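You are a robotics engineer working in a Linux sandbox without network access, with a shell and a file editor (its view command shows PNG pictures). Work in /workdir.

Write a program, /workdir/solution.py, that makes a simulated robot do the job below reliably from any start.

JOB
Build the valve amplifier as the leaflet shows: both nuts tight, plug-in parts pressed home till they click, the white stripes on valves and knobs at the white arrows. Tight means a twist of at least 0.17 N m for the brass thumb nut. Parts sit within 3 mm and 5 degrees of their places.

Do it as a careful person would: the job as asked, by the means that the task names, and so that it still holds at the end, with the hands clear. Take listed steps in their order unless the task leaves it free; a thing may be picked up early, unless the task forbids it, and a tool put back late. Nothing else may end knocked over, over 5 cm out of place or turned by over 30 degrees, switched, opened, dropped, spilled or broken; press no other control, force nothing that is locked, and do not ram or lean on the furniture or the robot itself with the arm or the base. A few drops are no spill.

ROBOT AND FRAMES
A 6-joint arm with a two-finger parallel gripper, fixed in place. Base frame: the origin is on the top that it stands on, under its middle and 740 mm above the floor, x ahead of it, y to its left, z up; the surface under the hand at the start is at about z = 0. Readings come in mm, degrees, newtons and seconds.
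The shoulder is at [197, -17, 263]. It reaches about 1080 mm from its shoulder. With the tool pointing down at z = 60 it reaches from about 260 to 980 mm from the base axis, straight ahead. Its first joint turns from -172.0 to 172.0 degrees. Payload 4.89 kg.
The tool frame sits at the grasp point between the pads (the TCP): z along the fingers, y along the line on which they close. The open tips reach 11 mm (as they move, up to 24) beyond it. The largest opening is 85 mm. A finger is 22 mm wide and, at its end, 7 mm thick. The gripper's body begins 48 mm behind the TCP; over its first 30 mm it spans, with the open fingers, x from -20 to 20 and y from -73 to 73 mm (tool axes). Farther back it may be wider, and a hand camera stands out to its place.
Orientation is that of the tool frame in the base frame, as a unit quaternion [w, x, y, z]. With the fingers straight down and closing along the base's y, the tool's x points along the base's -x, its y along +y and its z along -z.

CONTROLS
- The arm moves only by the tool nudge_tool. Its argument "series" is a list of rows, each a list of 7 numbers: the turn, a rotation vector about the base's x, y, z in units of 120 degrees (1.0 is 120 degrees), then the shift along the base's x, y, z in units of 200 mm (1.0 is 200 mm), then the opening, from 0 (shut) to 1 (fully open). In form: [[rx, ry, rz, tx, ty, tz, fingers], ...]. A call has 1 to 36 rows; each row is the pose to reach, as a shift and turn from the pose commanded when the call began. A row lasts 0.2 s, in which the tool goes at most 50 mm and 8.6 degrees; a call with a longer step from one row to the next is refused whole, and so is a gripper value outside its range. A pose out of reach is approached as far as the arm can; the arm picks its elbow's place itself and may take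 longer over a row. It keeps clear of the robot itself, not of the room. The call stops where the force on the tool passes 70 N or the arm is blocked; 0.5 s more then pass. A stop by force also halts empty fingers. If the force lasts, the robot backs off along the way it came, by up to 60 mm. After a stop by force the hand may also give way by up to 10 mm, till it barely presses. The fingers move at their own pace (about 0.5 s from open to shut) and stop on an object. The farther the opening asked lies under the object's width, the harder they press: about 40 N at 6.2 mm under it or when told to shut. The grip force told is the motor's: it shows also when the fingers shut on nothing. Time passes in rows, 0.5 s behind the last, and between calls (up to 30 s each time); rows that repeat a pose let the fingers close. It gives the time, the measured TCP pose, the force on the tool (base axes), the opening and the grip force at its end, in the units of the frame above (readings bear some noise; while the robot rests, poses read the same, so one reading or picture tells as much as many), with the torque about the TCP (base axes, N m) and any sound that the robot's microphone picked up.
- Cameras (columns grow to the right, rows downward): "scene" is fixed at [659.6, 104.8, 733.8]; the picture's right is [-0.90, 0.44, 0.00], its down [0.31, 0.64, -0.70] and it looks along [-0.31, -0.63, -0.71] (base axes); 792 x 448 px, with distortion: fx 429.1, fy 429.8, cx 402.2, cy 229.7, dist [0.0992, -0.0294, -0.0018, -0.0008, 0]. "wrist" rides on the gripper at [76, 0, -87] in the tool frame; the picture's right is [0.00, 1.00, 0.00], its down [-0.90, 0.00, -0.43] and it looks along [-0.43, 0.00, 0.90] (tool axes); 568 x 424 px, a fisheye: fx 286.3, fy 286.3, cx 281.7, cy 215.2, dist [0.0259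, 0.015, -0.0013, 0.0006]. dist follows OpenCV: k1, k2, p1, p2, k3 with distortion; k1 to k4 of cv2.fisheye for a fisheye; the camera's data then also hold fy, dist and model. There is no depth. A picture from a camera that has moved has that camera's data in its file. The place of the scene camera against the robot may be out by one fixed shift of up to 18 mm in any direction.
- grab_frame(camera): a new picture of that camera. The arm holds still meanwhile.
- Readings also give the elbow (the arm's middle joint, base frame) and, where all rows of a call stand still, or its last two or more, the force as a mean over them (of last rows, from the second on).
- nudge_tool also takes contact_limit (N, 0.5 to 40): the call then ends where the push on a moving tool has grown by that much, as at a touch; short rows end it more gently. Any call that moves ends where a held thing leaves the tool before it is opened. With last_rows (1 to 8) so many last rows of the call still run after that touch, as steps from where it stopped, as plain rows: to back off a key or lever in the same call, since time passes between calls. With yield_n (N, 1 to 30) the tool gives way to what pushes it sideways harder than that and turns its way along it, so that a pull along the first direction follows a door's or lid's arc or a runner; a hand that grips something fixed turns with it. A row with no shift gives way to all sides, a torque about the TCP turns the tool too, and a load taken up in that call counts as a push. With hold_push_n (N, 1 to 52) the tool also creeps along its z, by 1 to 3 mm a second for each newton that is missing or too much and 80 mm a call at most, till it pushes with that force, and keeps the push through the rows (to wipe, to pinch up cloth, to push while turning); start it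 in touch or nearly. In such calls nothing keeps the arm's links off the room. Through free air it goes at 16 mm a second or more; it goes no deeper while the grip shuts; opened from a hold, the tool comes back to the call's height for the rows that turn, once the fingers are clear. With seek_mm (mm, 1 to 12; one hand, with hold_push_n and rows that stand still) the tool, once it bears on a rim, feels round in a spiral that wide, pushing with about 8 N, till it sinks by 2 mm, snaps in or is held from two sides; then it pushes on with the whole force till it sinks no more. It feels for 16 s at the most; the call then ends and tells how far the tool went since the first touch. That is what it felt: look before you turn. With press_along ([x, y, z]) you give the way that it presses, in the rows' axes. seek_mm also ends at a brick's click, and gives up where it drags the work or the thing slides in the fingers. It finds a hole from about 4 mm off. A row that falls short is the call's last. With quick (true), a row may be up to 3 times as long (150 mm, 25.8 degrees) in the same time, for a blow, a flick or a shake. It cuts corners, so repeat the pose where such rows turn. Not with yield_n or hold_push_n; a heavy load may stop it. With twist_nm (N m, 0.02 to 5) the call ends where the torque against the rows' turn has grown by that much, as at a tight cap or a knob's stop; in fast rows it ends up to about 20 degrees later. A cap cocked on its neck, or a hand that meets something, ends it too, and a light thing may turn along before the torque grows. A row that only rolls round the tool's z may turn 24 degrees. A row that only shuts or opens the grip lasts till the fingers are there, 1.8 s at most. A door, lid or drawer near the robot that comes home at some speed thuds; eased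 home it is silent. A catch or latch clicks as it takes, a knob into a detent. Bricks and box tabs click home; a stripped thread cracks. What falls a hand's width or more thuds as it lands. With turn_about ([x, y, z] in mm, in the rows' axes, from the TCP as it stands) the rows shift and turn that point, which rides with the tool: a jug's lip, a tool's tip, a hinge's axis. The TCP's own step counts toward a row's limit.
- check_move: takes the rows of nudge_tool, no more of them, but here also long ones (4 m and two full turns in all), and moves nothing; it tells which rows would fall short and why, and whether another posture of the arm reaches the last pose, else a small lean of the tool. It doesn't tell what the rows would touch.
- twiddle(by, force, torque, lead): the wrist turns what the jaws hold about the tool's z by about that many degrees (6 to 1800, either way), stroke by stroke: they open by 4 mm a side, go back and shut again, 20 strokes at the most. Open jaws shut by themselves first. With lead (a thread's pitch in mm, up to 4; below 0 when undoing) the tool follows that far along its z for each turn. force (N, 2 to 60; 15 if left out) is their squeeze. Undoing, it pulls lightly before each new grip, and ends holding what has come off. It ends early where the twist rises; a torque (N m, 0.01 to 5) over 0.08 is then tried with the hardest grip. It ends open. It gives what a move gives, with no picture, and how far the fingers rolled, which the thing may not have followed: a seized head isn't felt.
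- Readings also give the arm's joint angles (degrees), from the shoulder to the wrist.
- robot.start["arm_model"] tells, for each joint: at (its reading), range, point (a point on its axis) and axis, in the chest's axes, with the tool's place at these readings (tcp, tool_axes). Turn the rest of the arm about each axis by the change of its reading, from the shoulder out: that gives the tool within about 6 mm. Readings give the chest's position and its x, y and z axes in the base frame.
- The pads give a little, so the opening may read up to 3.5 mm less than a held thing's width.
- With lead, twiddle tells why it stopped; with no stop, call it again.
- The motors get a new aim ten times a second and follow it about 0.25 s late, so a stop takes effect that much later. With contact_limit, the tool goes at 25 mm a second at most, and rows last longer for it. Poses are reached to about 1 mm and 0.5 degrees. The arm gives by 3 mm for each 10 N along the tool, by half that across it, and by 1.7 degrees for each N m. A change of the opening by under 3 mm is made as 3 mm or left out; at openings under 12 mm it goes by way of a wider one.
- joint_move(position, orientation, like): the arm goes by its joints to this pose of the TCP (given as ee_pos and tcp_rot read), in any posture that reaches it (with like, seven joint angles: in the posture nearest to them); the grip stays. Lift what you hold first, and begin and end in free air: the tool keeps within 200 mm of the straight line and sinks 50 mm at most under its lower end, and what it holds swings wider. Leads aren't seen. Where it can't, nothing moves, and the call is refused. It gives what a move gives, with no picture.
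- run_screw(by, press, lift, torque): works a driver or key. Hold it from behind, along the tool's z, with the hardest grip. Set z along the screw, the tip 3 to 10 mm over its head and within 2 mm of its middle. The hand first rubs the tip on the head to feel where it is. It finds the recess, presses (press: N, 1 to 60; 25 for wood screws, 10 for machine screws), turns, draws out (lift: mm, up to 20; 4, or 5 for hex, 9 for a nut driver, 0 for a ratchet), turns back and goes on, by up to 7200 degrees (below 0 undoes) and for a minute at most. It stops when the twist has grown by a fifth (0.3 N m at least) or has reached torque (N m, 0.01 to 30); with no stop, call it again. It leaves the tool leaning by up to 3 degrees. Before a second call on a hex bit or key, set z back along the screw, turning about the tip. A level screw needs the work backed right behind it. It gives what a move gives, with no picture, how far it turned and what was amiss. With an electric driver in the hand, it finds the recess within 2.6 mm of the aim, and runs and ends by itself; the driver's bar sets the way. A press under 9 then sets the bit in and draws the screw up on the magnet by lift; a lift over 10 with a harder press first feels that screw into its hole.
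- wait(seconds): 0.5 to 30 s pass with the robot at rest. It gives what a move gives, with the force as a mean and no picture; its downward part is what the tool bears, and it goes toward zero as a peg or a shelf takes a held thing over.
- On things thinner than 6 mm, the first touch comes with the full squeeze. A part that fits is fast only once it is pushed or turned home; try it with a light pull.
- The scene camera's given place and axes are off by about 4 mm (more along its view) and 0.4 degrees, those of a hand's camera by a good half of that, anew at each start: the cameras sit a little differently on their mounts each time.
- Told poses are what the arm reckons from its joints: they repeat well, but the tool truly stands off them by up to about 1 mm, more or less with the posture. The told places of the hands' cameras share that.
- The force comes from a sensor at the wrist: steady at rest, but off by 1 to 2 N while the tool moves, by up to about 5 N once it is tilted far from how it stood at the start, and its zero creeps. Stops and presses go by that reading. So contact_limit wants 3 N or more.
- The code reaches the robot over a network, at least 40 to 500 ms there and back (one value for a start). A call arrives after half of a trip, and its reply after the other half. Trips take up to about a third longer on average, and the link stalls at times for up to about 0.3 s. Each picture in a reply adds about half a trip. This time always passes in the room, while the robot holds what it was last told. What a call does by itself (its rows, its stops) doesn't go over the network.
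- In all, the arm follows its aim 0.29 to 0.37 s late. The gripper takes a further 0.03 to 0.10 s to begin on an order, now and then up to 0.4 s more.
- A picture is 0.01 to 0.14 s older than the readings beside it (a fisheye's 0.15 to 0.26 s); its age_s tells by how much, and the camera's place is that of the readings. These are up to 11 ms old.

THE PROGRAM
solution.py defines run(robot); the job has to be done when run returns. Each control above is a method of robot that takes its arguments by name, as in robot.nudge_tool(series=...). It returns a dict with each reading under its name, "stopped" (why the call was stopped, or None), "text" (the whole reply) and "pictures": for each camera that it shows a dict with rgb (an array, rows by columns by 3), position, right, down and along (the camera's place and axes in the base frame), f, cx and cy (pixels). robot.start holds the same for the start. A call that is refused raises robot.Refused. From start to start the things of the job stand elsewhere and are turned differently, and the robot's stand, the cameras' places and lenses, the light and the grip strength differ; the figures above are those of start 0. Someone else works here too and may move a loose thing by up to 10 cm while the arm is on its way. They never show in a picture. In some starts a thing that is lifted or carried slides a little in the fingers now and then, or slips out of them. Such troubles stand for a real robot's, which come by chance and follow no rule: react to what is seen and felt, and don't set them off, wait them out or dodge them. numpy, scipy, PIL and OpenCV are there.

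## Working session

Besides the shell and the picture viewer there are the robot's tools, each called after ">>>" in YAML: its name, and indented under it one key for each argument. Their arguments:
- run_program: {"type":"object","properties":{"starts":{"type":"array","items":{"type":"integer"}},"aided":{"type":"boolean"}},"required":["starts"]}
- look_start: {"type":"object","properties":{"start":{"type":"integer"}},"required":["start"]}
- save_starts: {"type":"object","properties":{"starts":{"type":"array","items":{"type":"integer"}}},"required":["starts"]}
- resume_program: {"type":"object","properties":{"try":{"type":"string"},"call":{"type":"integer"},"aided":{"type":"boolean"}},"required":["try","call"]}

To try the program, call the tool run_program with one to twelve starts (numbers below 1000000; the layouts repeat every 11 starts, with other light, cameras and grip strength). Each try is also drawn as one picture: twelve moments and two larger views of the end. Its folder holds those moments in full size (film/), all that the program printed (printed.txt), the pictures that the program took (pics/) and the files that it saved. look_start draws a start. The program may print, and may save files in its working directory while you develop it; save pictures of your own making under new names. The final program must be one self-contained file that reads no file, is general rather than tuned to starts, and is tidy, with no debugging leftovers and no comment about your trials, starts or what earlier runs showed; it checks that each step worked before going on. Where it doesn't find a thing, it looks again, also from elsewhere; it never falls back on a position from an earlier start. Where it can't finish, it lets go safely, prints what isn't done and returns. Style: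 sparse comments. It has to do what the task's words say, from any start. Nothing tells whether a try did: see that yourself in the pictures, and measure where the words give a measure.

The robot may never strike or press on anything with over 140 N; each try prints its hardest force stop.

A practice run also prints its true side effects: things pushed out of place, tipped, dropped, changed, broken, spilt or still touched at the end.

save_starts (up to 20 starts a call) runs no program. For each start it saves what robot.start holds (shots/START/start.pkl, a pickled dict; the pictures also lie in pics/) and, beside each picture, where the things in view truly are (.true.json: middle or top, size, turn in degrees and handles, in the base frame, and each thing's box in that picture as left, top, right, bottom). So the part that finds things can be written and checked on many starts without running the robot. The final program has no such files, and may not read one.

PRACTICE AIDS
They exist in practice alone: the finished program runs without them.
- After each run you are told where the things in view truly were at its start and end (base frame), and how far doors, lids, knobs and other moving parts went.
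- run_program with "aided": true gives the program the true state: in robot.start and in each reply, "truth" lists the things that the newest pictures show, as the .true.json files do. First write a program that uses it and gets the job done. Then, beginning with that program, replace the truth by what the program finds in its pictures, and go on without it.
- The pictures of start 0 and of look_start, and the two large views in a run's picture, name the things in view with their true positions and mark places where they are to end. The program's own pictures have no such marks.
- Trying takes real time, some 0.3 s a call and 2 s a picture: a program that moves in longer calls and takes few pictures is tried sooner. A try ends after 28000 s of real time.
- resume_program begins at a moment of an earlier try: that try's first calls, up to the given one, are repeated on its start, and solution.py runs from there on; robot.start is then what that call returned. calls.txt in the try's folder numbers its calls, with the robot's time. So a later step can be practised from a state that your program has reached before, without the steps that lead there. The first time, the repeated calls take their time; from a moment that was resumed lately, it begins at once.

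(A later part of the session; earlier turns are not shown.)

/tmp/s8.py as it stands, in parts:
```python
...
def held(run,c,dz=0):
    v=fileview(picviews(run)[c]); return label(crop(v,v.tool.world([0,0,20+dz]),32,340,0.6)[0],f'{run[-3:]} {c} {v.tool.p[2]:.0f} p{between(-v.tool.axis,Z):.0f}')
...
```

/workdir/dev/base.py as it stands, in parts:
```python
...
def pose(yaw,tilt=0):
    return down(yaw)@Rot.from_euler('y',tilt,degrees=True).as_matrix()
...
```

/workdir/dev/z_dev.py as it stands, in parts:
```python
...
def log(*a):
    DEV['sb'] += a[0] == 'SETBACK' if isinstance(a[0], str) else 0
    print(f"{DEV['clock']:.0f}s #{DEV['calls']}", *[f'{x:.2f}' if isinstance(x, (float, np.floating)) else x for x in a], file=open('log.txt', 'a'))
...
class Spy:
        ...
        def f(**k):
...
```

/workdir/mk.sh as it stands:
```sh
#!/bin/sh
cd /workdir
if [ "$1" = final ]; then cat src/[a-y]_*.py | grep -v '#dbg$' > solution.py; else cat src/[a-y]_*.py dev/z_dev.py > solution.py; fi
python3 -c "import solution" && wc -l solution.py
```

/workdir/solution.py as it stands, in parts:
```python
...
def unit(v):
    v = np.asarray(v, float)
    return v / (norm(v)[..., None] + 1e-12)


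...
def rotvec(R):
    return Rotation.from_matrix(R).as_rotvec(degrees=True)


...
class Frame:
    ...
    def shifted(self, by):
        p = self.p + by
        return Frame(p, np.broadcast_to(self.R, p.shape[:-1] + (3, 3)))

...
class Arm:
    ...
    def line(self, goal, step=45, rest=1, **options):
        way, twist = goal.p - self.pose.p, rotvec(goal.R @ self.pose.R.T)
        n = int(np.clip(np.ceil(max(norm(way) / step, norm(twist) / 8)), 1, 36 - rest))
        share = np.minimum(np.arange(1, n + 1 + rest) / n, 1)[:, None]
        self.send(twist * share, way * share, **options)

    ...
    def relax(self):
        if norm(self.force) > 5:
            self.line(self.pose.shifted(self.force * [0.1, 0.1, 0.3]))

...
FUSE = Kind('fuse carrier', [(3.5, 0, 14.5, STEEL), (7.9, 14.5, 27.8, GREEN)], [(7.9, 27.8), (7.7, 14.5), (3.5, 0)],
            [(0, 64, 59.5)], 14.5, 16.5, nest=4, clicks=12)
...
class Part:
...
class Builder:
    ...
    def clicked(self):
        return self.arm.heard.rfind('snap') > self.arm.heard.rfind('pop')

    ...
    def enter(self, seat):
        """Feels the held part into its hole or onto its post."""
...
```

View /tmp/w.png

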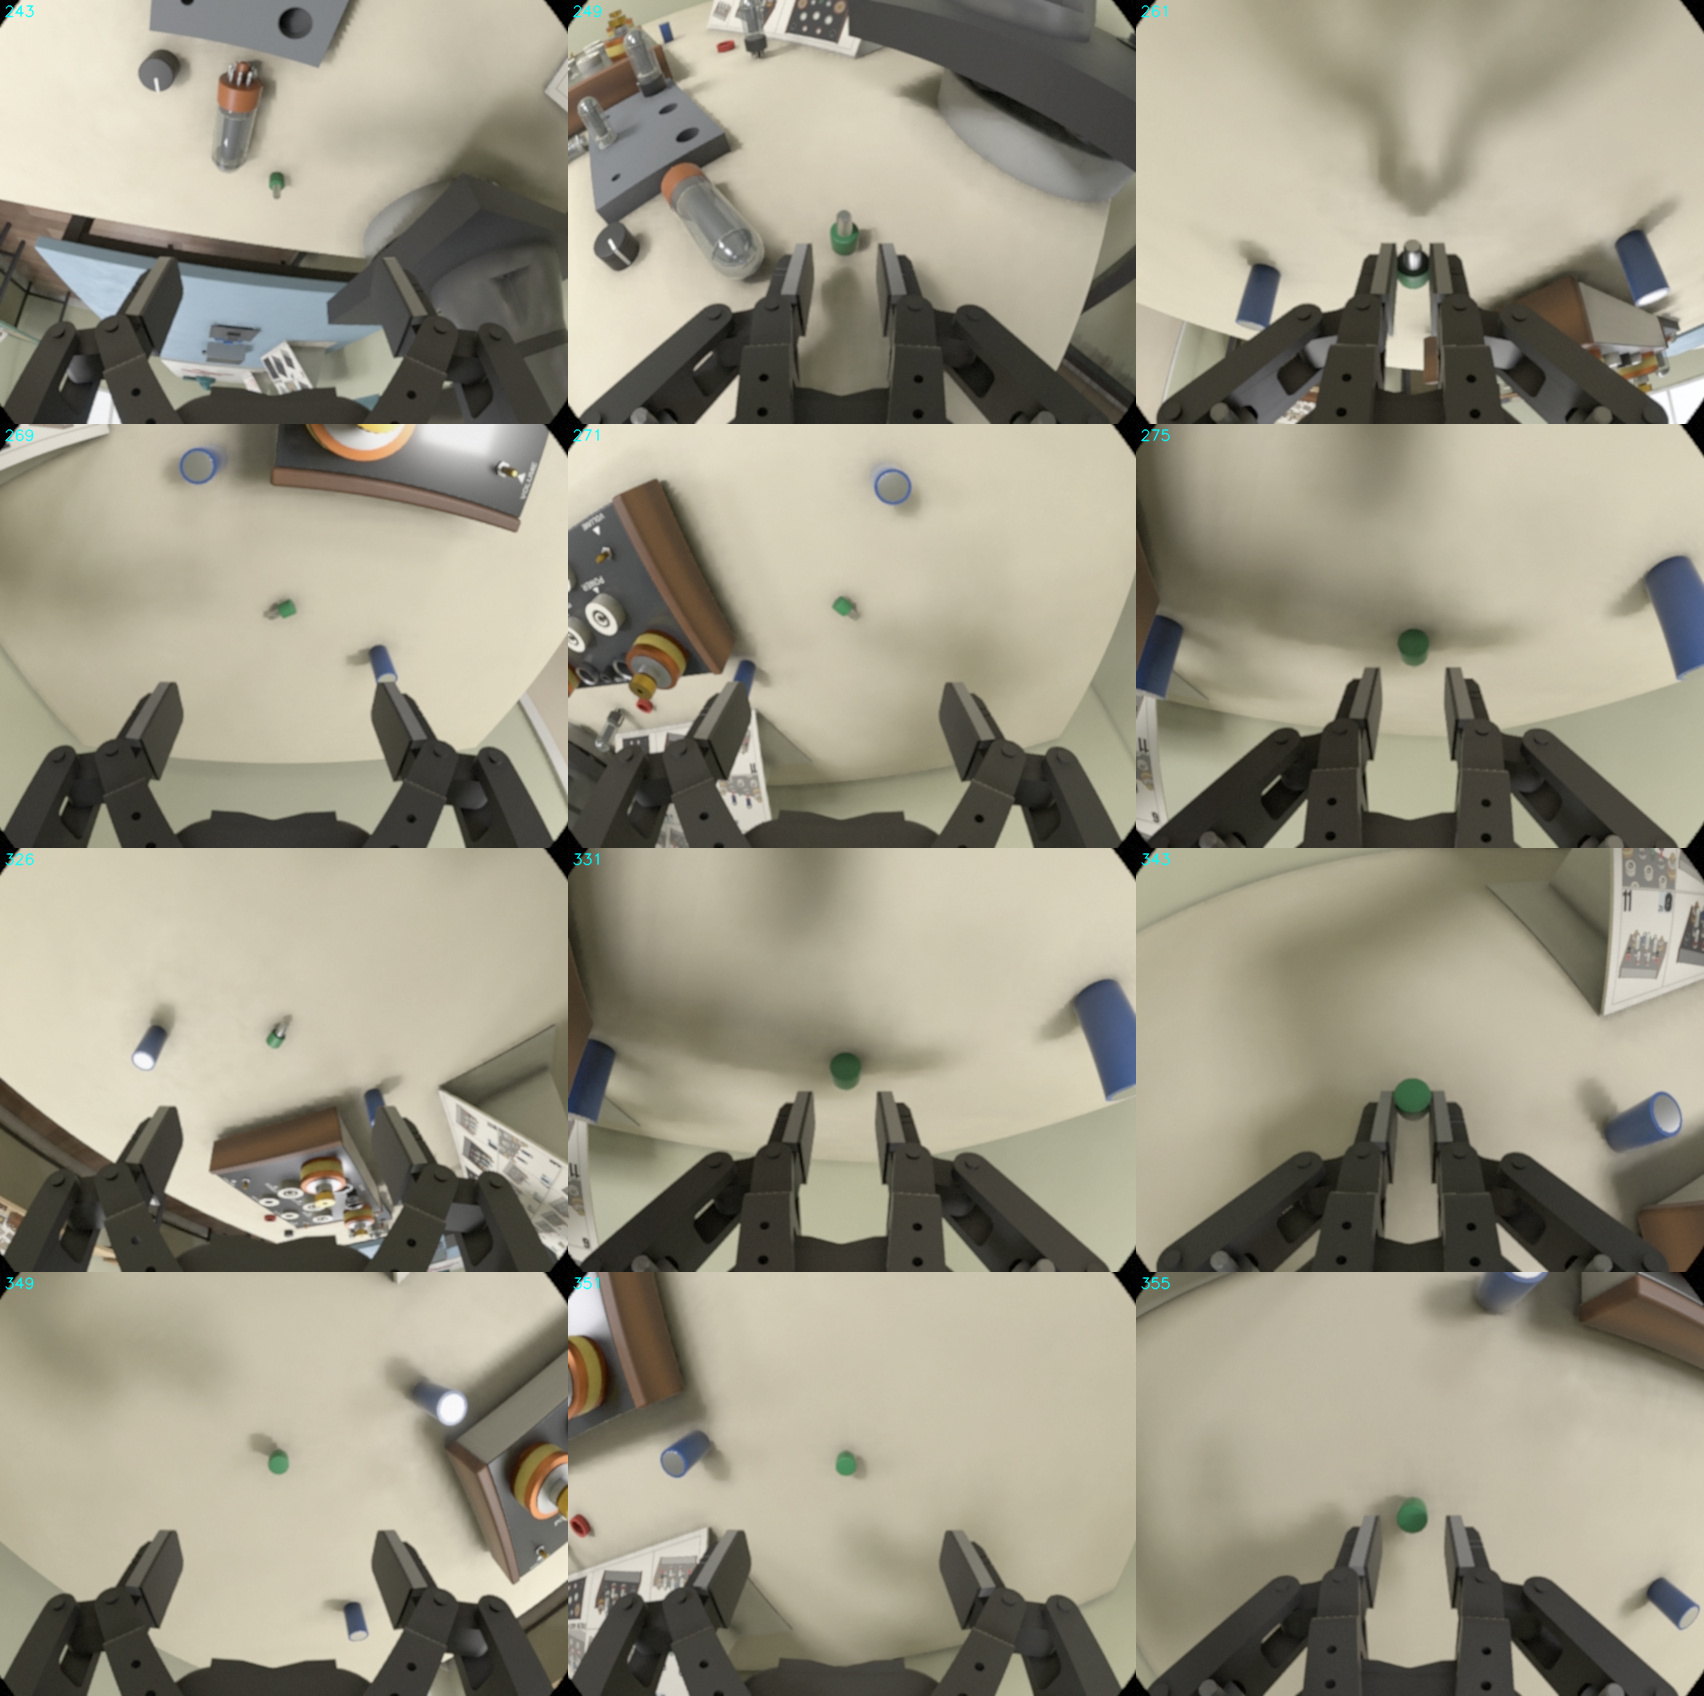

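```bash
cd /workdir && ls runs/030_start209 runs/031_start209; cut -c1-200 runs/030_start209/log.txt | head -70; echo; cut -c1-200 runs/031_start209/log.txt | head -60; sed -n 236,275p runs/029_start209/calls.txt | cut -c1-220
```

```text
runs/030_start209:
calls.txt
film
film.png
log.txt
looks.json
pics
printed.txt
solution.py

runs/031_start209:
calls.txt
film
film.png
log.txt
looks.json
printed.txt
solution.py
0s #0 [ 374.5 -692.8  101.6]
0s #1 above [ 0.   0.  18.5] [ 0.  -0.6 -0.7] 15.60  None [([370.0, -625.0, 52.0], 0)]
760s #3 feel4 [-0.1  0.3 11.2] [-0.8 -0.1 -0.4] 15.60  stopped in row 5: the force on the tool changed by as much as was asked; the commanded pose now lies on the row's line, as far along as the tool 
762s #5 feel10 [ 0.2 -0.3  4.3] [-0.3 -1.6  0. ] 15.60  stopped in row 8: the force on the tool changed by as much as was asked; the commanded pose now lies on the row's line, as far along as the tool
764s #7 15 [ 0.2 -0.4  3.8] [-0.3 -0.2  0.2] 15.60  stopped in row 7: the force on the tool changed by as much as was asked; the commanded pose now lies on the row's line, as far along as the tool got
767s #9 20 [ 0.2 -0.6  3.6] [-0.9 -0.4  0.4] 15.60  stopped in row 8: the force on the tool changed by as much as was asked; the commanded pose now lies on the row's line, as far along as the tool got
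770s #11 26 [ 0.7 -2.  -1.9] [ 0.1 -0.6  0.3] 16.00  stopped in row 14: the force on the tool changed by as much as was asked; the commanded pose now lies on the row's line, as far along as the tool g
774s #13 32 [ 1.1 -3.  -4.6] [-1.5  6.  28. ] 15.60  None [([370.0, -625.0, 52.0], 0)]
778s #16 40 [ 1.3 -3.  -4.8] [-3.3  8.5 45.5] 15.60  None [([370.0, -625.0, 52.0], 0)]
778s #16 END cpu 0.87

759s #1 --- 0 0 0 [ 0.06 -0.13 18.5 ] [-0.45  0.57 -0.8 ] 15.60  
762s #2 8 [ 0.03 -0.22 10.4 ] [3.25 1.26 4.7 ] 15.60  
764s #3 3 [-0.19  0.06  4.6 ] [ 1.52 -0.18  8.3 ] 15.60  
766s #4 -1 [ 0.03  0.1  -0.1 ] [ 3.19  0.75 10.9 ] 15.60 snap 
768s #5 HEARD pop
768s #5 out [-0.25  0.19 16.9 ] [-0.1   0.35 -1.5 ] 15.60 snappop 
772s #8 --- 0.80 0 0 [ 0.92 -0.4  17.8 ] [-0.35  0.53 -1.3 ] 15.60  
774s #9 8 [ 0.38 -0.12  9.8 ] [-1.24  0.72  2.8 ] 15.60  
776s #10 3 [0.16 0.16 5.  ] [-1.57 -0.96  7.  ] 15.60  
778s #11 -1 [ 0.54 -0.28 -0.2 ] [-2.51  1.02  7.6 ] 15.60 snap 
781s #12 HEARD pop
781s #12 out [ 2.49  0.56 17.6 ] [-0.57  0.5  -1.3 ] 15.60 snappop 
785s #15 --- -0.80 0 0 [-1.49  0.27 17.9 ] [-0.16  0.47 -0.9 ] 15.60  
787s #16 8 [-1.39  0.24 13.9 ] [ 1.68 -0.33 11.6 ] 15.60  
790s #17 3 [-0.92  0.09  9.2 ] [ 3.91  1.04 24.6 ] 16.00  
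792s #18 -1 [ 0.38  0.19 -1.2 ] [ 9.83  1.13 25.9 ] 15.60  
795s #19 out [-0.98 -0.42  9.8 ] [-0.42  0.98 -1.1 ] 15.60  
798s #22 --- 0 0.80 0 [-0.39  1.07 18.6 ] [-0.42  0.98 -1.3 ] 15.60  
801s #23 8 [0.22 0.03 8.5 ] [-0.32  0.95 -0.6 ] 15.60  
803s #24 3 [-0.42  1.29  2.3 ] [-0.26  0.5  -0.3 ] 15.60  
805s #25 -1 [ 0.34  0.41 -0.7 ] [-0.42  0.98 -0.8 ] 15.60  
808s #26 out [ 0.15  1.11 22.2 ] [-0.39  0.76 -1.9 ] 15.60  
811s #29 --- 0 -0.80 0 [ 0.16 -0.79 19.4 ] [-0.42  0.66 -1.  ] 15.60  
814s #30 8 [ 0.07 -1.07  8.  ] [-0.1   0.66 -0.3 ] 15.60  
816s #31 3 [-0.66 -0.73  2.3 ] [-0.86  0.91 -0.3 ] 15.60  
817s #32 -1 [-0.31 -0.64 -0.6 ] [-0.26  0.5  -0.1 ] 15.60  
820s #33 out [ 0.32 -0.95 22.1 ] [-0.96  0.94 -1.1 ] 15.60  
824s #36 --- 0 0 3 [ 1.81 -0.59 18.2 ] [-0.16  0.47 -0.5 ] 15.60  
826s #37 8 [ 2.57 -0.52  8.1 ] [-0.16  0.47 -0.8 ] 15.60  
828s #38 3 [2.21 0.65 4.  ] [-0.23  0.6  -0.2 ] 15.60  
830s #39 -1 [ 1.86  0.55 -0.9 ] [-0.22  0.28 -0.5 ] 15.60  
833s #40 out [ 2.47  0.15 21.6 ] [-0.2   0.69 -1.4 ] 15.60  
836s #43 --- 0 0 -3 [-2.12 -0.05 18.3 ] [-0.98  0.21  0.  ] 15.60  
839s #44 8 [-2.81 -0.56  8.3 ] [-0.61  0.72 -0.3 ] 15.60  
841s #45 3 [-1.99  0.02  2.5 ] [-0.39  1.07 -0.4 ] 15.60  
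843s #46 -1 [-2.02 -0.08 -0.6 ] [-0.42  0.66 -0.3 ] 15.60  
845s #47 out [-2.37  0.14 20.7 ] [-0.8   0.78 -1.4 ] 15.60  
845s #47 END cpu 0.35
236 731.6 s nudge_tool
237 736.1 s nudge_tool
238 736.3 s grab_frame
239 737.7 s nudge_tool
240 738.9 s nudge_tool
241 740.8 s nudge_tool
242 742.0 s nudge_tool
243 743.6 s nudge_tool
244 745.2 s nudge_tool
245 747.2 s nudge_tool
246 750.4 s nudge_tool
247 750.5 s grab_frame
248 753.6 s nudge_tool
249 753.7 s grab_frame
250 755.3 s nudge_tool
251 756.5 s nudge_tool
252 757.7 s nudge_tool
253 759.3 s nudge_tool
254 761.4 s nudge_tool
255 763.5 s nudge_tool
256 765.8 s nudge_tool
257 769.2 s nudge_tool
258 772.6 s nudge_tool
259 773.8 s nudge_tool
260 777.1 s nudge_tool
261 778.3 s nudge_tool
262 780.1 s nudge_tool
263 781.7 s nudge_tool
264 782.9 s nudge_tool
265 784.2 s nudge_tool
266 785.7 s nudge_tool
267 785.8 s grab_frame
268 791.0 s nudge_tool
269 791.1 s grab_frame
270 795.8 s nudge_tool
271 800.0 s nudge_tool
272 800.1 s grab_frame
273 803.6 s nudge_tool
274 803.8 s grab_frame
275 805.4 s nudge_tool
```

```bash
cd /workdir && cat /tmp/l1.py; ls runs | awk -F_ '{print $1}' | uniq -c | tail -20; ls runs/*/log.txt | wc -l
```

```text
import glob,re,sys
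kind=sys.argv[1]
for f in sorted(glob.glob('/workdir/runs/02[0-4]*/log.txt')):
    L=open(f).read().split('\n')
    for i,l in enumerate(L):
        if ' IN '+kind in l:
            j=max(k for k in range(i) if ' plan True' in L[k]); rows=re.search(r'\[(.*?)\]',L[j])[1].split()
            at=[re.findall(r'-?\d+\.\d*',m.split(' at ')[1])[:3] for m in L[j:i] if '  at ' in m]
            seq=[]
            for a in at:
                s=f'{float(a[2]):.1f}'
                if not seq or seq[-1]!=s: seq.append(s)
            print(f[14:26],'pitch',rows[1],'z',*seq,'F',*[m.split('pressed ')[1].split()[0] for m in L[j:i] if 'pressed' in m],'end',l.split(kind)[1].split()[-2],'gf',[m.split()[-1] for m in L[j:i] if ' grip ' in m])
      2 012
      1 013
      1 014
      4 015
      4 016
      4 017
      4 018
      4 019
      4 020
      4 021
      8 022
      4 023
      4 024
     11 025
      1 026
      1 027
      1 028
     11 029
      1 030
      1 031
40
```

```bash
cd /workdir && cat > dev/x_noise.py <<'EOF'

def _run(robot):
    arm = Arm(robot); arm.asked = 40
    arm.line(arm.pose, rest=2)
    for name, shifts in (('still', [(0, 0, 0)] * 5), ('z2', [(0, 0, -2)] * 10), ('z.5', [(0, 0, 0.5)] * 8), ('x.3', [(0.3, 0, 0)] * 8), ('z10', [(0, 0, 10), (0, 0, -10)] * 5)):
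        start, total = arm.pose, np.zeros(3)
        for shift in shifts:
            total += shift
            arm.line(arm.pose.shifted(np.array(shift, float)), 3, rest=1)
            log(name, arm.pose.p - start.p - total, rotvec(arm.pose.R @ start.R.T))
    start, total = arm.pose, np.zeros(3)
    for k in range(8):
        total += (0, 0, -8)
        arm.line(arm.pose.shifted(-8 * Z), 2, rest=1, contact_limit=10)
        log('limit', arm.pose.p - start.p - total, rotvec(arm.pose.R @ start.R.T))
EOF
./mk.sh && cat dev/x_noise.py >> solution.py
```

```text
2078 solution.py
```

>>> resume_program:
  try: "029_start209"
  call: 2

```text
start 209: the program ran to its end; ended at 73 s after 50 calls; force stops 0; side effects: none; picture: runs/032_start209/film.png
truly, at the start (base frame, mm): amplifier chassis middle [370.0, -625.0, 52.0], turned -177.0 degrees; ring transformer middle [189.0, -964.0, 14.0], turned -25.0 degrees; clamp plate middle [139.0, -522.0, 6.0], turned -172.0 degrees; ring transformer middle [88.0, -858.0, 14.0], turned -10.0 degrees; clamp plate middle [111.0, -644.0, 6.0], turned -136.0 degrees; red damper ring middle [492.0, -165.0, 6.0], turned -84.0 degrees; red damper ring middle [220.0, -480.0, 6.0], turned 99.0 degrees; brass thumb nut middle [428.0, -783.0, 7.0], turned -50.0 degrees; brass thumb nut middle [238.0, -785.0, 7.0], turned -158.0 degrees; power valve middle [295.0, -472.0, 46.0], turned 20.0 degrees; driver valve middle [254.0, -374.0, 29.0], turned 103.0 degrees; blue capacitor middle [366.0, -868.0, 23.0], turned -78.0 degrees; black knob middle [350.0, -236.0, 9.0], turned 81.0 degrees; power valve middle [208.0, -422.0, 46.0], turned -73.0 degrees; driver valve middle [254.0, -265.0, 42.0], turned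 90.0 degrees; blue capacitor middle [219.0, -875.0, 23.0], turned -107.0 degrees
truly, at the end (base frame, mm): amplifier chassis middle [370.0, -625.0, 52.0], turned -177.0 degrees; ring transformer middle [189.0, -964.0, 14.0], turned -25.0 degrees; clamp plate middle [139.0, -522.0, 6.0], turned -172.0 degrees; ring transformer middle [88.0, -858.0, 14.0], turned -10.0 degrees; clamp plate middle [111.0, -644.0, 6.0], turned -136.0 degrees; red damper ring middle [492.0, -165.0, 6.0], turned -84.0 degrees; red damper ring middle [220.0, -480.0, 6.0], turned 99.0 degrees; brass thumb nut middle [428.0, -783.0, 7.0], turned -50.0 degrees; brass thumb nut middle [238.0, -785.0, 7.0], turned -158.0 degrees; power valve middle [295.0, -472.0, 46.0], turned 20.0 degrees; driver valve middle [254.0, -374.0, 29.0], turned 103.0 degrees; blue capacitor middle [366.0, -868.0, 23.0], turned -78.0 degrees; black knob middle [350.0, -236.0, 9.0], turned 81.0 degrees; power valve middle [208.0, -422.0, 46.0], turned -73.0 degrees; driver valve middle [254.0, -265.0, 42.0], turned 90.0 degrees; blue capacitor middle [219.0, -875.0, 23.0], turned -107.0 degrees
```

```bash
cd /workdir && ./mk.sh final; cut -c1-200 runs/032_start209/log.txt
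```

```text
2008 solution.py
5s #2 still [0. 0. 0.] [0. 0. 0.]
7s #3 still [0. 0. 0.] [0. 0. 0.]
8s #4 still [0. 0. 0.] [0. 0. 0.]
9s #5 still [0. 0. 0.] [0. 0. 0.]
10s #6 still [0.1 0.  0. ] [0. 0. 0.]
11s #7 z2 [ 0.  -0.1  0. ] [0. 0. 0.]
12s #8 z2 [ 0.3 -0.3 -0.1] [0. 0. 0.]
14s #9 z2 [0.1 0.1 0. ] [0. 0. 0.]
15s #10 z2 [0.1 0.2 0. ] [0. 0. 0.]
16s #11 z2 [ 0.2  0.1 -0.3] [0. 0. 0.]
17s #12 z2 [ 0.   0.  -0.3] [0. 0. 0.]
18s #13 z2 [ 0.3  0.2 -0.3] [0. 0. 0.]
20s #14 z2 [ 0.1  0.  -0.3] [0. 0. 0.]
21s #15 z2 [ 0.2  0.1 -0.3] [0. 0. 0.]
22s #16 z2 [ 0.3 -0.1 -0.3] [0. 0. 0.]
23s #17 z.5 [-0.2  0.1  0.5] [0. 0. 0.]
24s #18 z.5 [-0.2  0.1 -0.1] [0. 0. 0.]
26s #19 z.5 [-0.2  0.3  0.5] [0. 0. 0.]
27s #20 z.5 [-0.2  0.3  0. ] [0. 0. 0.]
28s #21 z.5 [-0.1  0.2  0.6] [0. 0. 0.]
29s #22 z.5 [-0.1  0.2  0. ] [0. 0. 0.]
30s #23 z.5 [0.  0.2 0.4] [0. 0. 0.]
31s #24 z.5 [ 0.   0.2 -0.2] [0. 0. 0.]
33s #25 x.3 [-0.3  0.   0. ] [0. 0. 0.]
34s #26 x.3 [-0.6  0.   0. ] [0. 0. 0.]
35s #27 x.3 [-0.2 -0.7 -0.1] [0. 0. 0.]
36s #28 x.3 [-0.6 -0.7  0. ] [0. 0. 0.]
37s #29 x.3 [-0.2  0.1  0.1] [0. 0. 0.]
38s #30 x.3 [-0.5  0.1  0.1] [0. 0. 0.]
40s #31 x.3 [-0.8  0.1  0.1] [0. 0. 0.]
41s #32 x.3 [-0.5 -0.8  0.9] [0. 0. 0.]
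43s #33 z10 [ 0.2  0.1 -0.7] [0. 0. 0.]
44s #34 z10 [0.4 0.  0. ] [0. 0. 0.]
46s #35 z10 [-0.4  0.5 -0.3] [0. 0. 0.]
48s #36 z10 [ 0.   0.1 -0.4] [0. 0. 0.]
50s #37 z10 [ 0.3  0.5 -0.6] [0. 0. 0.]
52s #38 z10 [ 0.5  0.3 -0.5] [0. 0. 0.]
53s #39 z10 [ 0.4  0.4 -0.5] [0. 0. 0.]
55s #40 z10 [ 0.6  0.1 -0.2] [0. 0. 0.]
57s #41 z10 [ 0.4  0.5 -0.3] [0. 0. 0.]
59s #42 z10 [0.5 0.4 0. ] [0. 0. 0.]
60s #43 limit [-0.2  0.  -0.3] [0. 0. 0.]
62s #44 limit [-0.1  0.  -0.1] [0. 0. 0.]
64s #45 limit [-0.2  0.2 -0.5] [0. 0. 0.]
66s #46 limit [ 0.1 -0.1  0.1] [0. 0. 0.]
68s #47 limit [ 0.   0.  -0.2] [0. 0. 0.]
70s #48 limit [ 0.   0.1 -0.3] [0. 0. 0.]
71s #49 limit [ 0.3  0.1 -0.3] [0. 0. 0.]
73s #50 limit [ 0.4  0.1 -0.1] [0. 0. 0.]
73s #50 END cpu 0.50
```

```bash
cd /workdir && for k in fuse capac rectif power driver knob damper; do echo == $k; python3 /tmp/l1.py $k | cut -c1-130 | awk 'NR%2==1' | head -24; done
```

```text
== fuse
020_start24/ pitch 20. z 9.7 2.4 F 15 end -2.30 gf ['38.80']
021_start18/ pitch 0. z 11.1 3.8 F 15 end -0.80 gf ['33.10']
021_start24/ pitch 10. z 10.5 4.1 F 15 end -0.70 gf ['38.50']
023_start26/ pitch 0. z 8.1 2.7 F 15 end -1.40 gf ['35.60']
023_start34/ pitch 0. z 8.5 3.8 F 15 end -0.70 gf ['35.10']
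024_start31/ pitch 0. z 11.0 3.8 F 15 end -0.50 gf ['36.00']
== capac
021_start16/ pitch 0. z 6.8 4.9 F 20 end 0.10 gf ['33.60']
021_start18/ pitch 0. z 6.7 4.3 F 20 end 0.00 gf ['32.80']
021_start19/ pitch 0. z 8.6 4.4 F 20 end -0.00 gf ['36.10']
021_start24/ pitch 0. z 6.4 3.7 F 20 end -0.72 gf ['39.20']
023_start25/ pitch 0. z 6.8 4.4 F 20 end -0.30 gf ['32.20']
023_start26/ pitch 0. z 6.3 4.1 F 20 end -0.10 gf ['36.30']
023_start33/ pitch -10. z 6.4 4.4 F 20 end 0.00 gf ['43.20']
023_start34/ pitch 0. z 9.7 4.6 F 20 end 0.32 gf ['34.80']
024_start28/ pitch 0. z 9.7 4.2 F 20 end -0.00 gf ['30.80']
024_start31/ pitch 0. z 5.9 3.6 F 20 end -1.00 gf ['35.50']
024_start32/ pitch 0. z 6.7 3.9 F 20 end -0.30 gf ['35.40']
== rectif
021_start16/ pitch 0. z 1.2 F 26 end 0.00 gf ['33.90']
021_start19/ pitch 0. z 1.2 F 26 end 0.10 gf ['35.80']
023_start25/ pitch -10. z 1.3 F 26 end 0.01 gf ['32.30']
023_start33/ pitch -32. z 1.4 F 26 end 0.10 gf ['42.70']
024_start28/ pitch 0. z 1.3 F 26 end -0.00 gf ['31.00']
024_start32/ pitch -32. z 1.1 F 26 end -0.05 gf ['35.60']
== power
020_start19/ pitch -32. z 1.3 F 26 end 0.00 gf ['35.70']
021_start16/ pitch -10. z 1.2 F 26 end 0.10 gf ['33.60']
021_start18/ pitch -10. z 1.3 F 26 end 0.10 gf ['33.00']
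021_start19/ pitch -32. z 1.5 F 26 end -0.07 gf ['35.80']
021_start24/ pitch -10. z 1.3 F 26 end 0.10 gf ['38.50']
023_start25/ pitch 0. z 11.1 1.0 F 26 end 0.00 gf ['32.20']
023_start26/ pitch -20. z 1.2 F 26 end 0.00 gf ['35.40']
023_start33/ pitch -10. z 2.0 F 26 end 0.70 gf ['42.50']
023_start34/ pitch -10. z 1.7 F 26 end 0.10 gf ['35.00']
024_start28/ pitch -10. z 1.7 1.6 F 26 end 0.40 gf ['30.70']
024_start31/ pitch -10. z 1.8 F 26 end 0.40 gf ['35.80']
024_start32/ pitch -10. z 1.2 F 26 end 0.00 gf ['35.80']
024_start44/ pitch -10. z 1.6 F 26 end 0.20 gf ['35.00']
== driver
021_start16/ pitch 0. z 1.1 F 20 26 end -0.00 gf ['34.00']
021_start18/ pitch 0. z 1.3 F 20 26 end 0.10 gf ['32.70']
021_start19/ pitch 0. z 1.3 1.2 F 20 26 end 0.10 gf ['35.90']
021_start24/ pitch 0. z 1.4 1.3 F 20 26 end 0.20 gf ['38.70']
023_start25/ pitch 20. z 1.5 F 20 26 end -0.10 gf ['31.80']
023_start26/ pitch 0. z 1.4 F 20 26 end 0.30 gf ['36.30']
023_start33/ pitch 0. z 1.4 F 20 26 end 0.30 gf ['42.80']
023_start34/ pitch 0. z 1.5 1.4 F 20 26 end 0.30 gf ['34.80']
024_start28/ pitch 10. z 4.9 1.4 1.3 F 20 26 end 0.10 gf ['31.00']
024_start31/ pitch 0. z 1.6 F 20 26 end 0.40 gf ['35.60']
024_start32/ pitch 0. z 1.1 F 20 end -0.10 gf ['35.50']
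024_start44/ pitch 0. z 1.5 F 20 26 end 0.10 gf ['35.20']
== knob
020_start24/ pitch 0. z 8.2 1.2 F 20 end 0.10 gf ['38.70']
021_start16/ pitch 0. z 1.1 F 20 end -0.00 gf ['33.80']
021_start18/ pitch 0. z 9.3 1.2 F 20 end -0.00 gf ['32.50']
021_start19/ pitch 0. z 1.4 F 20 end 0.20 gf ['36.20']
021_start24/ pitch 0. z 9.9 1.3 F 20 end 0.20 gf ['38.70']
023_start25/ pitch 0. z 1.4 F 20 end -0.00 gf ['31.60']
023_start26/ pitch 0. z 10.2 1.6 F 20 end 0.20 gf ['35.70']
023_start33/ pitch 10. z 9.4 8.9 9.8 8.3 1.6 1.5 F 20 end -0.00 gf ['42.20']
023_start34/ pitch 0. z 1.4 F 20 end 0.20 gf ['34.80']
024_start28/ pitch 0. z 8.6 0.9 1.0 F 20 end -0.00 gf ['31.10']
024_start31/ pitch 0. z 9.6 1.8 F 20 end 0.40 gf ['35.80']
024_start32/ pitch 0. z 1.3 F 20 end 0.20 gf ['35.40']
== damper
020_start16/ pitch 0. z 0.2 F end ring gf ['6.90']
021_start16/ pitch 0. z -0.1 F end ring gf ['5.80']
021_start18/ pitch 0. z -0.1 F end ring gf ['9.90']
021_start19/ pitch 0. z -0.2 F end ring gf ['9.30']
021_start24/ pitch 0. z -0.1 F end ring gf ['4.60']
023_start25/ pitch 0. z -0.1 F end ring gf ['6.20']
023_start26/ pitch 0. z -0.6 F end ring gf ['4.50']
023_start33/ pitch 0. z -0.4 F end ring gf ['9.20']
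023_start34/ pitch 0. z 0.1 F end ring gf ['9.60']
024_start28/ pitch 0. z -0.1 F end ring gf ['11.80']
024_start31/ pitch 0. z -0.1 F end ring gf ['7.10']
024_start32/ pitch 0. z -0.3 F end ring gf ['7.10']
```

```bash
cd /workdir && grep -h -o "Trying again: .*" runs/02[0-9]*/printed.txt | sort | uniq -c | sort -rn; grep -H "SETBACK.*slipped" runs/*/log.txt | cut -c1-170; grep -l slipped runs/*/printed.txt
```

```text
     22 Trying again: no way to take the thumb nut.
     19 Trying again: no fuse carrier in sight.
      5 Trying again: the fuse carrier has been moved.
      5 Trying again: the fingers met something.
      4 Trying again: the thumb nut slipped out.
      4 Trying again: the ring transformer has been moved.
      3 Trying again: the thumb nut has been moved.
      3 Trying again: the clamp plate slipped out.
      2 Trying again: the capacitor has been moved.
      2 Trying again: the arm fell short (stopped in row 5: the arm was blocked (upper arm on something outside); the commanded pose is now the measured one).
      2 Trying again: no way to take the capacitor.
      1 Trying again: the ring transformer slipped out.
      1 Trying again: the knob has been moved.
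      1 Trying again: the fuse carrier does not go home.
      1 Trying again: the driver valve has been moved.
      1 Trying again: the arm fell short (stopped in row 8: the held thing left the tool; the commanded pose is now the measured one).
      1 Trying again: the arm fell short (stopped in row 6: the force on the tool passed its limit at 87 N (the readings are from after the stop); the commanded pose is now the measured one).
      1 Trying again: no capacitor in sight.
runs/017_start3/log.txt:1078s #481 SETBACK the power valve slipped out | stopped in row 4: the held thing left the tool; the commanded pose is now the measured one [   9.
runs/017_start3/log.txt:1360s #653 SETBACK the damper ring slipped out | stopped in row 5: the held thing left the tool; the commanded pose is now the measured one [ 103.
runs/017_start6/log.txt:221s #109 SETBACK the ring transformer slipped out | stopped in row 6: the held thing left the tool; the commanded pose is now the measured one [ 
runs/019_start16/log.txt:477s #173 SETBACK the thumb nut slipped out | the twist at the wrist rose to the torque asked for [ 255.2 -443.8  124.3]
runs/019_start18/log.txt:536s #206 SETBACK the thumb nut slipped out | the twist at the wrist rose to the torque asked for [523.6 199.7 124. ]
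runs/019_start18/log.txt:634s #256 SETBACK the thumb nut slipped out | stopped in row 6: the held thing left the tool; the commanded pose is now the measured one [524.7 -
runs/019_start19/log.txt:443s #179 SETBACK the thumb nut slipped out | the twist at the wrist rose to the torque asked for [ 303.6 -565.2  124.5]
runs/019_start24/log.txt:470s #209 SETBACK the thumb nut slipped out | the twist at the wrist rose to the torque asked for [440.5 272.  123.6]
runs/020_start18/log.txt:329s #162 SETBACK the thumb nut slipped out | stopped in row 4: the held thing left the tool; the commanded pose is now the measured one [545.4 5
runs/021_start18/log.txt:332s #165 SETBACK the clamp plate slipped out | stopped in row 4: the held thing left the tool; the commanded pose is now the measured one [ 380.
runs/021_start18/log.txt:665s #275 SETBACK the thumb nut slipped out | stopped in row 6: the held thing left the tool; the commanded pose is now the measured one [525.  -
runs/023_start34/log.txt:253s #114 SETBACK the clamp plate slipped out | stopped in row 4: the held thing left the tool; the commanded pose is now the measured one [ 226.
runs/028_start107/log.txt:714s #103 SETBACK the thumb nut slipped out | stopped in row 5: the held thing left the tool; the commanded pose is now the measured one [ 215.5
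runs/013_start0/printed.txt
runs/015_start10/printed.txt
runs/015_start3/printed.txt
runs/016_start0/printed.txt
runs/025_start103/printed.txt
runs/025_start104/printed.txt
runs/025_start105/printed.txt
runs/025_start107/printed.txt
runs/025_start108/printed.txt
runs/028_start107/printed.txt
runs/029_start205/printed.txt
```

```bash
cd /workdir && cat > dev/x_fuse2.py <<'EOF'

def step_press(self, seat):
    arm, kind = self.arm, self.held.kind
    arm.relax()
    idle = IDLE[0]
    for _ in range(14):
        push = arm.force - idle
        if self.clicked() or self.left(seat) < -2.5 or push[2] > 38:
            break
        arm.line(arm.pose.shifted(push * [0.09, 0.09, 0] - 1.5 * Z), rest=2)
IDLE = [0]
def _run(robot):
    b = Builder(robot); arm = b.arm; arm.asked = 0
    goal0 = arm.pose.shifted(-18.5 * Z); side = unit(goal0.R[:, 0] * [1, 1, 0]); across = np.cross(Z, side)
    log('axis', goal0.axis, 'side', side)
    b.held = Part(FUSE, [0, 0, 0]); b.grips = lambda: True
    def left(seat):
        d = arm.pose.p - goal0.p; f = arm.force - IDLE[0]
        s = f'{np.array([d @ side, d @ across, d[2]])} {np.array([f @ side, f @ across, f[2]])} {arm.opening} {arm.heard}'
        if s != left.last: log('   ', s)
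        left.last = s
        return d[2]
    left.last = None; b.left = left
    for dx, dy in TRIALS:
        goal = goal0.shifted(dx * side + dy * across); b.tool_for = lambda seat: goal
        arm.heard = ''; log('---', dx, dy); arm.line(goal.shifted(20 * Z), rest=3); IDLE[0] = arm.force
        try:
            b.enter(None); log(' entered')
            METHOD(b, None); left(None)
        except Setback as s: log(s)
        arm.relax()
        arm.line(arm.pose.shifted(22 * Z), 3, rest=1); left(None)
TRIALS = [(0, 0), (0.4, 0), (0, 0.5), (0, -0.5), (-0.4, 0), (0, 0), (0.9, 0), (0, 0), (-0.4, 0)]
METHOD = step_press
EOF
./mk.sh && cat dev/x_fuse2.py >> solution.py
```

```text
2078 solution.py
```

>>> resume_program:
  try: "029_start209"
  call: 252

```text
start 209: the program ran to its end; ended at 941 s after 122 calls; force stops 0; side effects: amp fuse is still touched; picture: runs/033_start209/film.png
truly, at the start (base frame, mm): amplifier chassis middle [370.0, -625.0, 52.0], turned -177.0 degrees; ring transformer middle [189.0, -964.0, 14.0], turned -25.0 degrees; clamp plate middle [139.0, -522.0, 6.0], turned -172.0 degrees; ring transformer middle [88.0, -858.0, 14.0], turned -10.0 degrees; clamp plate middle [111.0, -644.0, 6.0], turned -136.0 degrees; red damper ring middle [492.0, -165.0, 6.0], turned -84.0 degrees; red damper ring middle [220.0, -480.0, 6.0], turned 99.0 degrees; brass thumb nut middle [428.0, -783.0, 7.0], turned -50.0 degrees; brass thumb nut middle [238.0, -785.0, 7.0], turned -158.0 degrees; power valve middle [295.0, -472.0, 46.0], turned 20.0 degrees; driver valve middle [254.0, -374.0, 29.0], turned 103.0 degrees; blue capacitor middle [366.0, -868.0, 23.0], turned -78.0 degrees; black knob middle [350.0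, -236.0, 9.0], turned 81.0 degrees; power valve middle [208.0, -422.0, 46.0], turned -73.0 degrees; driver valve middle [254.0, -265.0, 42.0], turned 90.0 degrees; blue capacitor middle [219.0, -875.0, 23.0], turned -107.0 degrees
truly, at the end (base frame, mm): amplifier chassis middle [370.0, -625.0, 52.0], turned -177.0 degrees; ring transformer middle [479.0, -671.0, 72.0], turned 19.0 degrees; clamp plate middle [478.0, -671.0, 92.0], turned -162.0 degrees; ring transformer middle [268.0, -682.0, 72.0], turned 23.0 degrees; clamp plate middle [268.0, -683.0, 92.0], turned -132.0 degrees; red damper ring middle [492.0, -165.0, 6.0], turned -84.0 degrees; red damper ring middle [220.0, -480.0, 6.0], turned 99.0 degrees; brass thumb nut middle [268.0, -683.0, 104.0], turned 135.0 degrees; brass thumb nut middle [478.0, -671.0, 104.0], turned 54.0 degrees; power valve middle [295.0, -472.0, 46.0], turned 20.0 degrees; driver valve middle [254.0, -374.0, 29.0], turned 103.0 degrees; blue capacitor middle [366.0, -868.0, 23.0], turned -78.0 degrees; black knob middle [350.0, -236.0, 9.0], turned 81.0 degrees; power valve middle [208.0, -422.0, 46.0], turned -73.0 degrees; driver valve middle [254.0, -265.0, 42.0], turned 90.0 degrees; blue capacitor middle [219.0, -875.0, 23.0], turned -107.0 degrees
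```

```bash
cd /workdir && ./mk.sh final; cut -d' ' -f3- runs/033_start209/log.txt | cut -c1-120
```

```text
2008 solution.py
axis [-0.05  0.17 -0.98] side [-0.31  0.95  0.  ]
--- 0 0
    [ 0.66  0.1  11.7 ] [-0.19  0.06  0.3 ] 15.6 
    [ 0.38 -0.12  4.2 ] [-0.04  0.85  1.5 ] 15.6 
 entered
    [0.32 0.   4.4 ] [ 1.97 -1.38  3.5 ] 15.6 
    [ 0.29 -0.09  4.4 ] [2.56 0.12 7.4 ] 15.6 
    [ 0.29 -0.09  4.4 ] [2.97 0.4  9.4 ] 15.6 
    [ 0.41 -0.03  3.8 ] [ 0.86 -0.59 12.  ] 15.6 
    [ 0.7  -0.12  3.5 ] [ 0.76 -0.56 12.5 ] 15.6 
    [ 0.51 -0.06 -0.3 ] [ 0.29 -0.41  9.3 ] 15.6 snap
HEARD pop
    [ 1.14  0.26 20.5 ] [-0.23  0.6  -0.5 ] 15.6 snappop
--- 0.40 0
    [ 0.95  0.01 11.5 ] [0.57 0.45 0.5 ] 15.6 
    [ 1.2  -0.18  4.3 ] [0.75 0.7  1.1 ] 15.6 
 entered
    [ 1.08 -0.24  4.5 ] [1.67 0.93 5.2 ] 15.6 
    [ 1.11 -0.15  4.5 ] [2.34 0.08 7.5 ] 15.6 
    [ 1.08 -0.24  4.2 ] [ 3.41  0.79 10.9 ] 15.6 
    [ 0.79 -0.15  3.6 ] [ 3.98  0.6  12.4 ] 15.6 
    [ 1.11 -0.15 -0.2 ] [ 0.95 -0.31  7.1 ] 15.6 snap
HEARD pop
    [ 1.11 -0.15 20.2 ] [0.03 0.73 0.  ] 15.6 snappop
--- 0 0.50
    [ 0.51 -0.06 11.2 ] [0.63 0.32 0.4 ] 15.6 
    [0.44 0.07 4.1 ] [-0.72 -0.29  1.4 ] 15.6 
 entered
    [0.28 0.22 4.4 ] [ 1.19 -2.49  3.3 ] 15.6 
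    [0.28 0.22 4.4 ] [ 2.52 -2.6   7.2 ] 15.6 
    [0.22 0.03 4.4 ] [ 2.97 -0.23  9.5 ] 15.6 
    [0.22 0.03 3.7 ] [ 3.64 -0.44 12.7 ] 15.6 
    [0.16 0.16 3.6 ] [ 4.15 -0.5  13.2 ] 15.6 
    [ 0.28  0.22 -0.4 ] [ 1.47 -1.32  9.4 ] 15.6 snap
HEARD pop
    [ 1.2   0.45 20.2 ] [-0.35  0.22 -0.4 ] 15.6 snappop
--- 0 -0.50
    [ 0.25  0.13 11.4 ] [1.42 0.17 1.1 ] 15.6 
    [-0.19 -0.25  4.2 ] [-0.28 -0.22  0.5 ] 15.6 
 entered
    [-0.19 -0.25  4.5 ] [1.07 0.07 3.4 ] 15.6 
    [-0.28 -0.22  4.4 ] [ 2.5  -0.39  7.6 ] 15.6 
    [-0.03 -0.41  4.3 ] [2.37 0.18 9.7 ] 15.6 
    [-0.25 -0.44  3.6 ] [ 2.42  2.27 12.7 ] 15.6 
    [-0.31 -0.32  3.3 ] [ 3.73  0.47 13.6 ] 15.6 
    [ 0.06 -0.13 -0.2 ] [ 0.56  1.08 10.4 ] 15.6 snap
HEARD pop
    [ 0.22  0.03 20.2 ] [ 0.51 -0.06 -0.2 ] 15.6 snappop
--- -0.40 0
    [-0.06 -0.19 11.1 ] [0.19 0.25 0.6 ] 15.6 
    [-0.16 -0.16  4.2 ] [-0.29  0.72  1.4 ] 15.6 
 entered
    [-0.25 -0.13  4.2 ] [0.38 0.51 3.4 ] 15.6 
    [-0.25 -0.13  4.2 ] [1.32 0.52 7.3 ] 15.6 
    [-0.25 -0.13  4.2 ] [2.18 0.24 9.6 ] 15.6 
    [-0.35 -0.1   3.8 ] [ 3.51  0.44 12.9 ] 15.6 
    [-0.28 -0.22  3.4 ] [ 4.23  0.41 15.  ] 15.6 
    [-0.03 -0.1  -0.3 ] [ 1.8  -0.27 10.2 ] 15.6 snap
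HEARD pop
    [ 0.44  0.07 20.1 ] [-0.64  0.31 -0.3 ] 15.6 snappop
--- 0 0
    [-0.06 -0.19 11.1 ] [ 0.16 -0.79  0.3 ] 15.6 
    [ 0.19 -0.06  4.3 ] [-0.31 -0.64  1.3 ] 15.6 
 entered
    [ 0.19 -0.06  4.5 ] [ 1.14 -0.69  5.8 ] 15.6 
    [ 0.19 -0.06  4.5 ] [ 1.71 -0.87  7.3 ] 15.6 
    [ 0.06 -0.13  4.2 ] [ 2.95 -0.96 11.2 ] 15.6 
    [ 0.29 -0.09  3.6 ] [ 3.48 -0.6  12.7 ] 15.6 
    [ 0.54  0.04 -0.2 ] [ 1.19 -1.86  7.8 ] 15.6 snap
HEARD pop
    [ 0.92  0.23 20.7 ] [ 0.04 -0.54 -0.1 ] 15.6 snappop
--- 0.90 0
    [ 0.6  -0.41 10.1 ] [0.03 0.41 1.3 ] 15.6 
    [0.13 0.06 3.7 ] [0.38 0.51 1.3 ] 15.6 
 entered
    [ 0.19 -0.06  4.  ] [-0.28  2.72  3.1 ] 15.6 
    [ 0.1  -0.03  4.  ] [2.27 1.16 7.2 ] 15.6 
    [0.22 0.03 4.  ] [-0.03 -0.1   9.2 ] 15.6 
    [0.  0.  3.5] [ 3.98  0.92 12.6 ] 15.6 
    [ 0.35  0.1  -0.1 ] [-0.18 -0.57  7.6 ] 15.6 snap
HEARD pop
    [ 0.7  -0.12 20.3 ] [0.16 0.16 0.  ] 15.6 snappop
--- 0 0
    [ 0.13 -0.25 11.5 ] [1.04 0.93 0.5 ] 15.6 
    [ 0.29 -0.41  4.4 ] [-0.67  0.53  1.1 ] 15.6 
 entered
    [ 0.19 -0.38  4.6 ] [4.1  1.62 5.7 ] 15.6 
    [ 0.32 -0.31  4.6 ] [ 2.06 -0.14  6.9 ] 15.6 
    [ 0.32 -0.31  4.5 ] [2.94 0.31 8.9 ] 15.6 
    [ 0.48 -0.15  3.7 ] [ 3.57  0.31 11.6 ] 15.6 
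    [ 0.48 -0.15  3.4 ] [ 3.86 -0.09 12.8 ] 15.6 
    [ 0.44 -0.25 -0.1 ] [ 1.33 -0.75  8.4 ] 15.6 snap
HEARD pop
    [ 0.7  -0.12 19.6 ] [-0.12 -0.7  -0.2 ] 15.6 snappop
--- -0.40 0
    [-0.73  0.03 11.7 ] [-1.05  0.34  0.6 ] 15.6 
    [0.16 0.16 4.  ] [-0.41  0.03  1.2 ] 15.6 
 entered
    [0.13 0.06 4.2 ] [ 0.06 -0.13  3.  ] 15.6 
    [0.13 0.06 4.2 ] [ 1.05 -0.34  7.5 ] 15.6 
    [0.13 0.06 4.2 ] [ 1.52 -0.18  9.4 ] 15.6 
    [0.03 0.1  3.7 ] [ 2.59 -0.1  12.6 ] 15.6 
    [-0.22 -0.03 -0.2 ] [ 3.01 -0.13  8.4 ] 15.6 snap
HEARD pop
    [ 0.41 -0.03 20.3 ] [-0.1   0.03 -0.4 ] 15.6 snappop
END cpu 0.89
```

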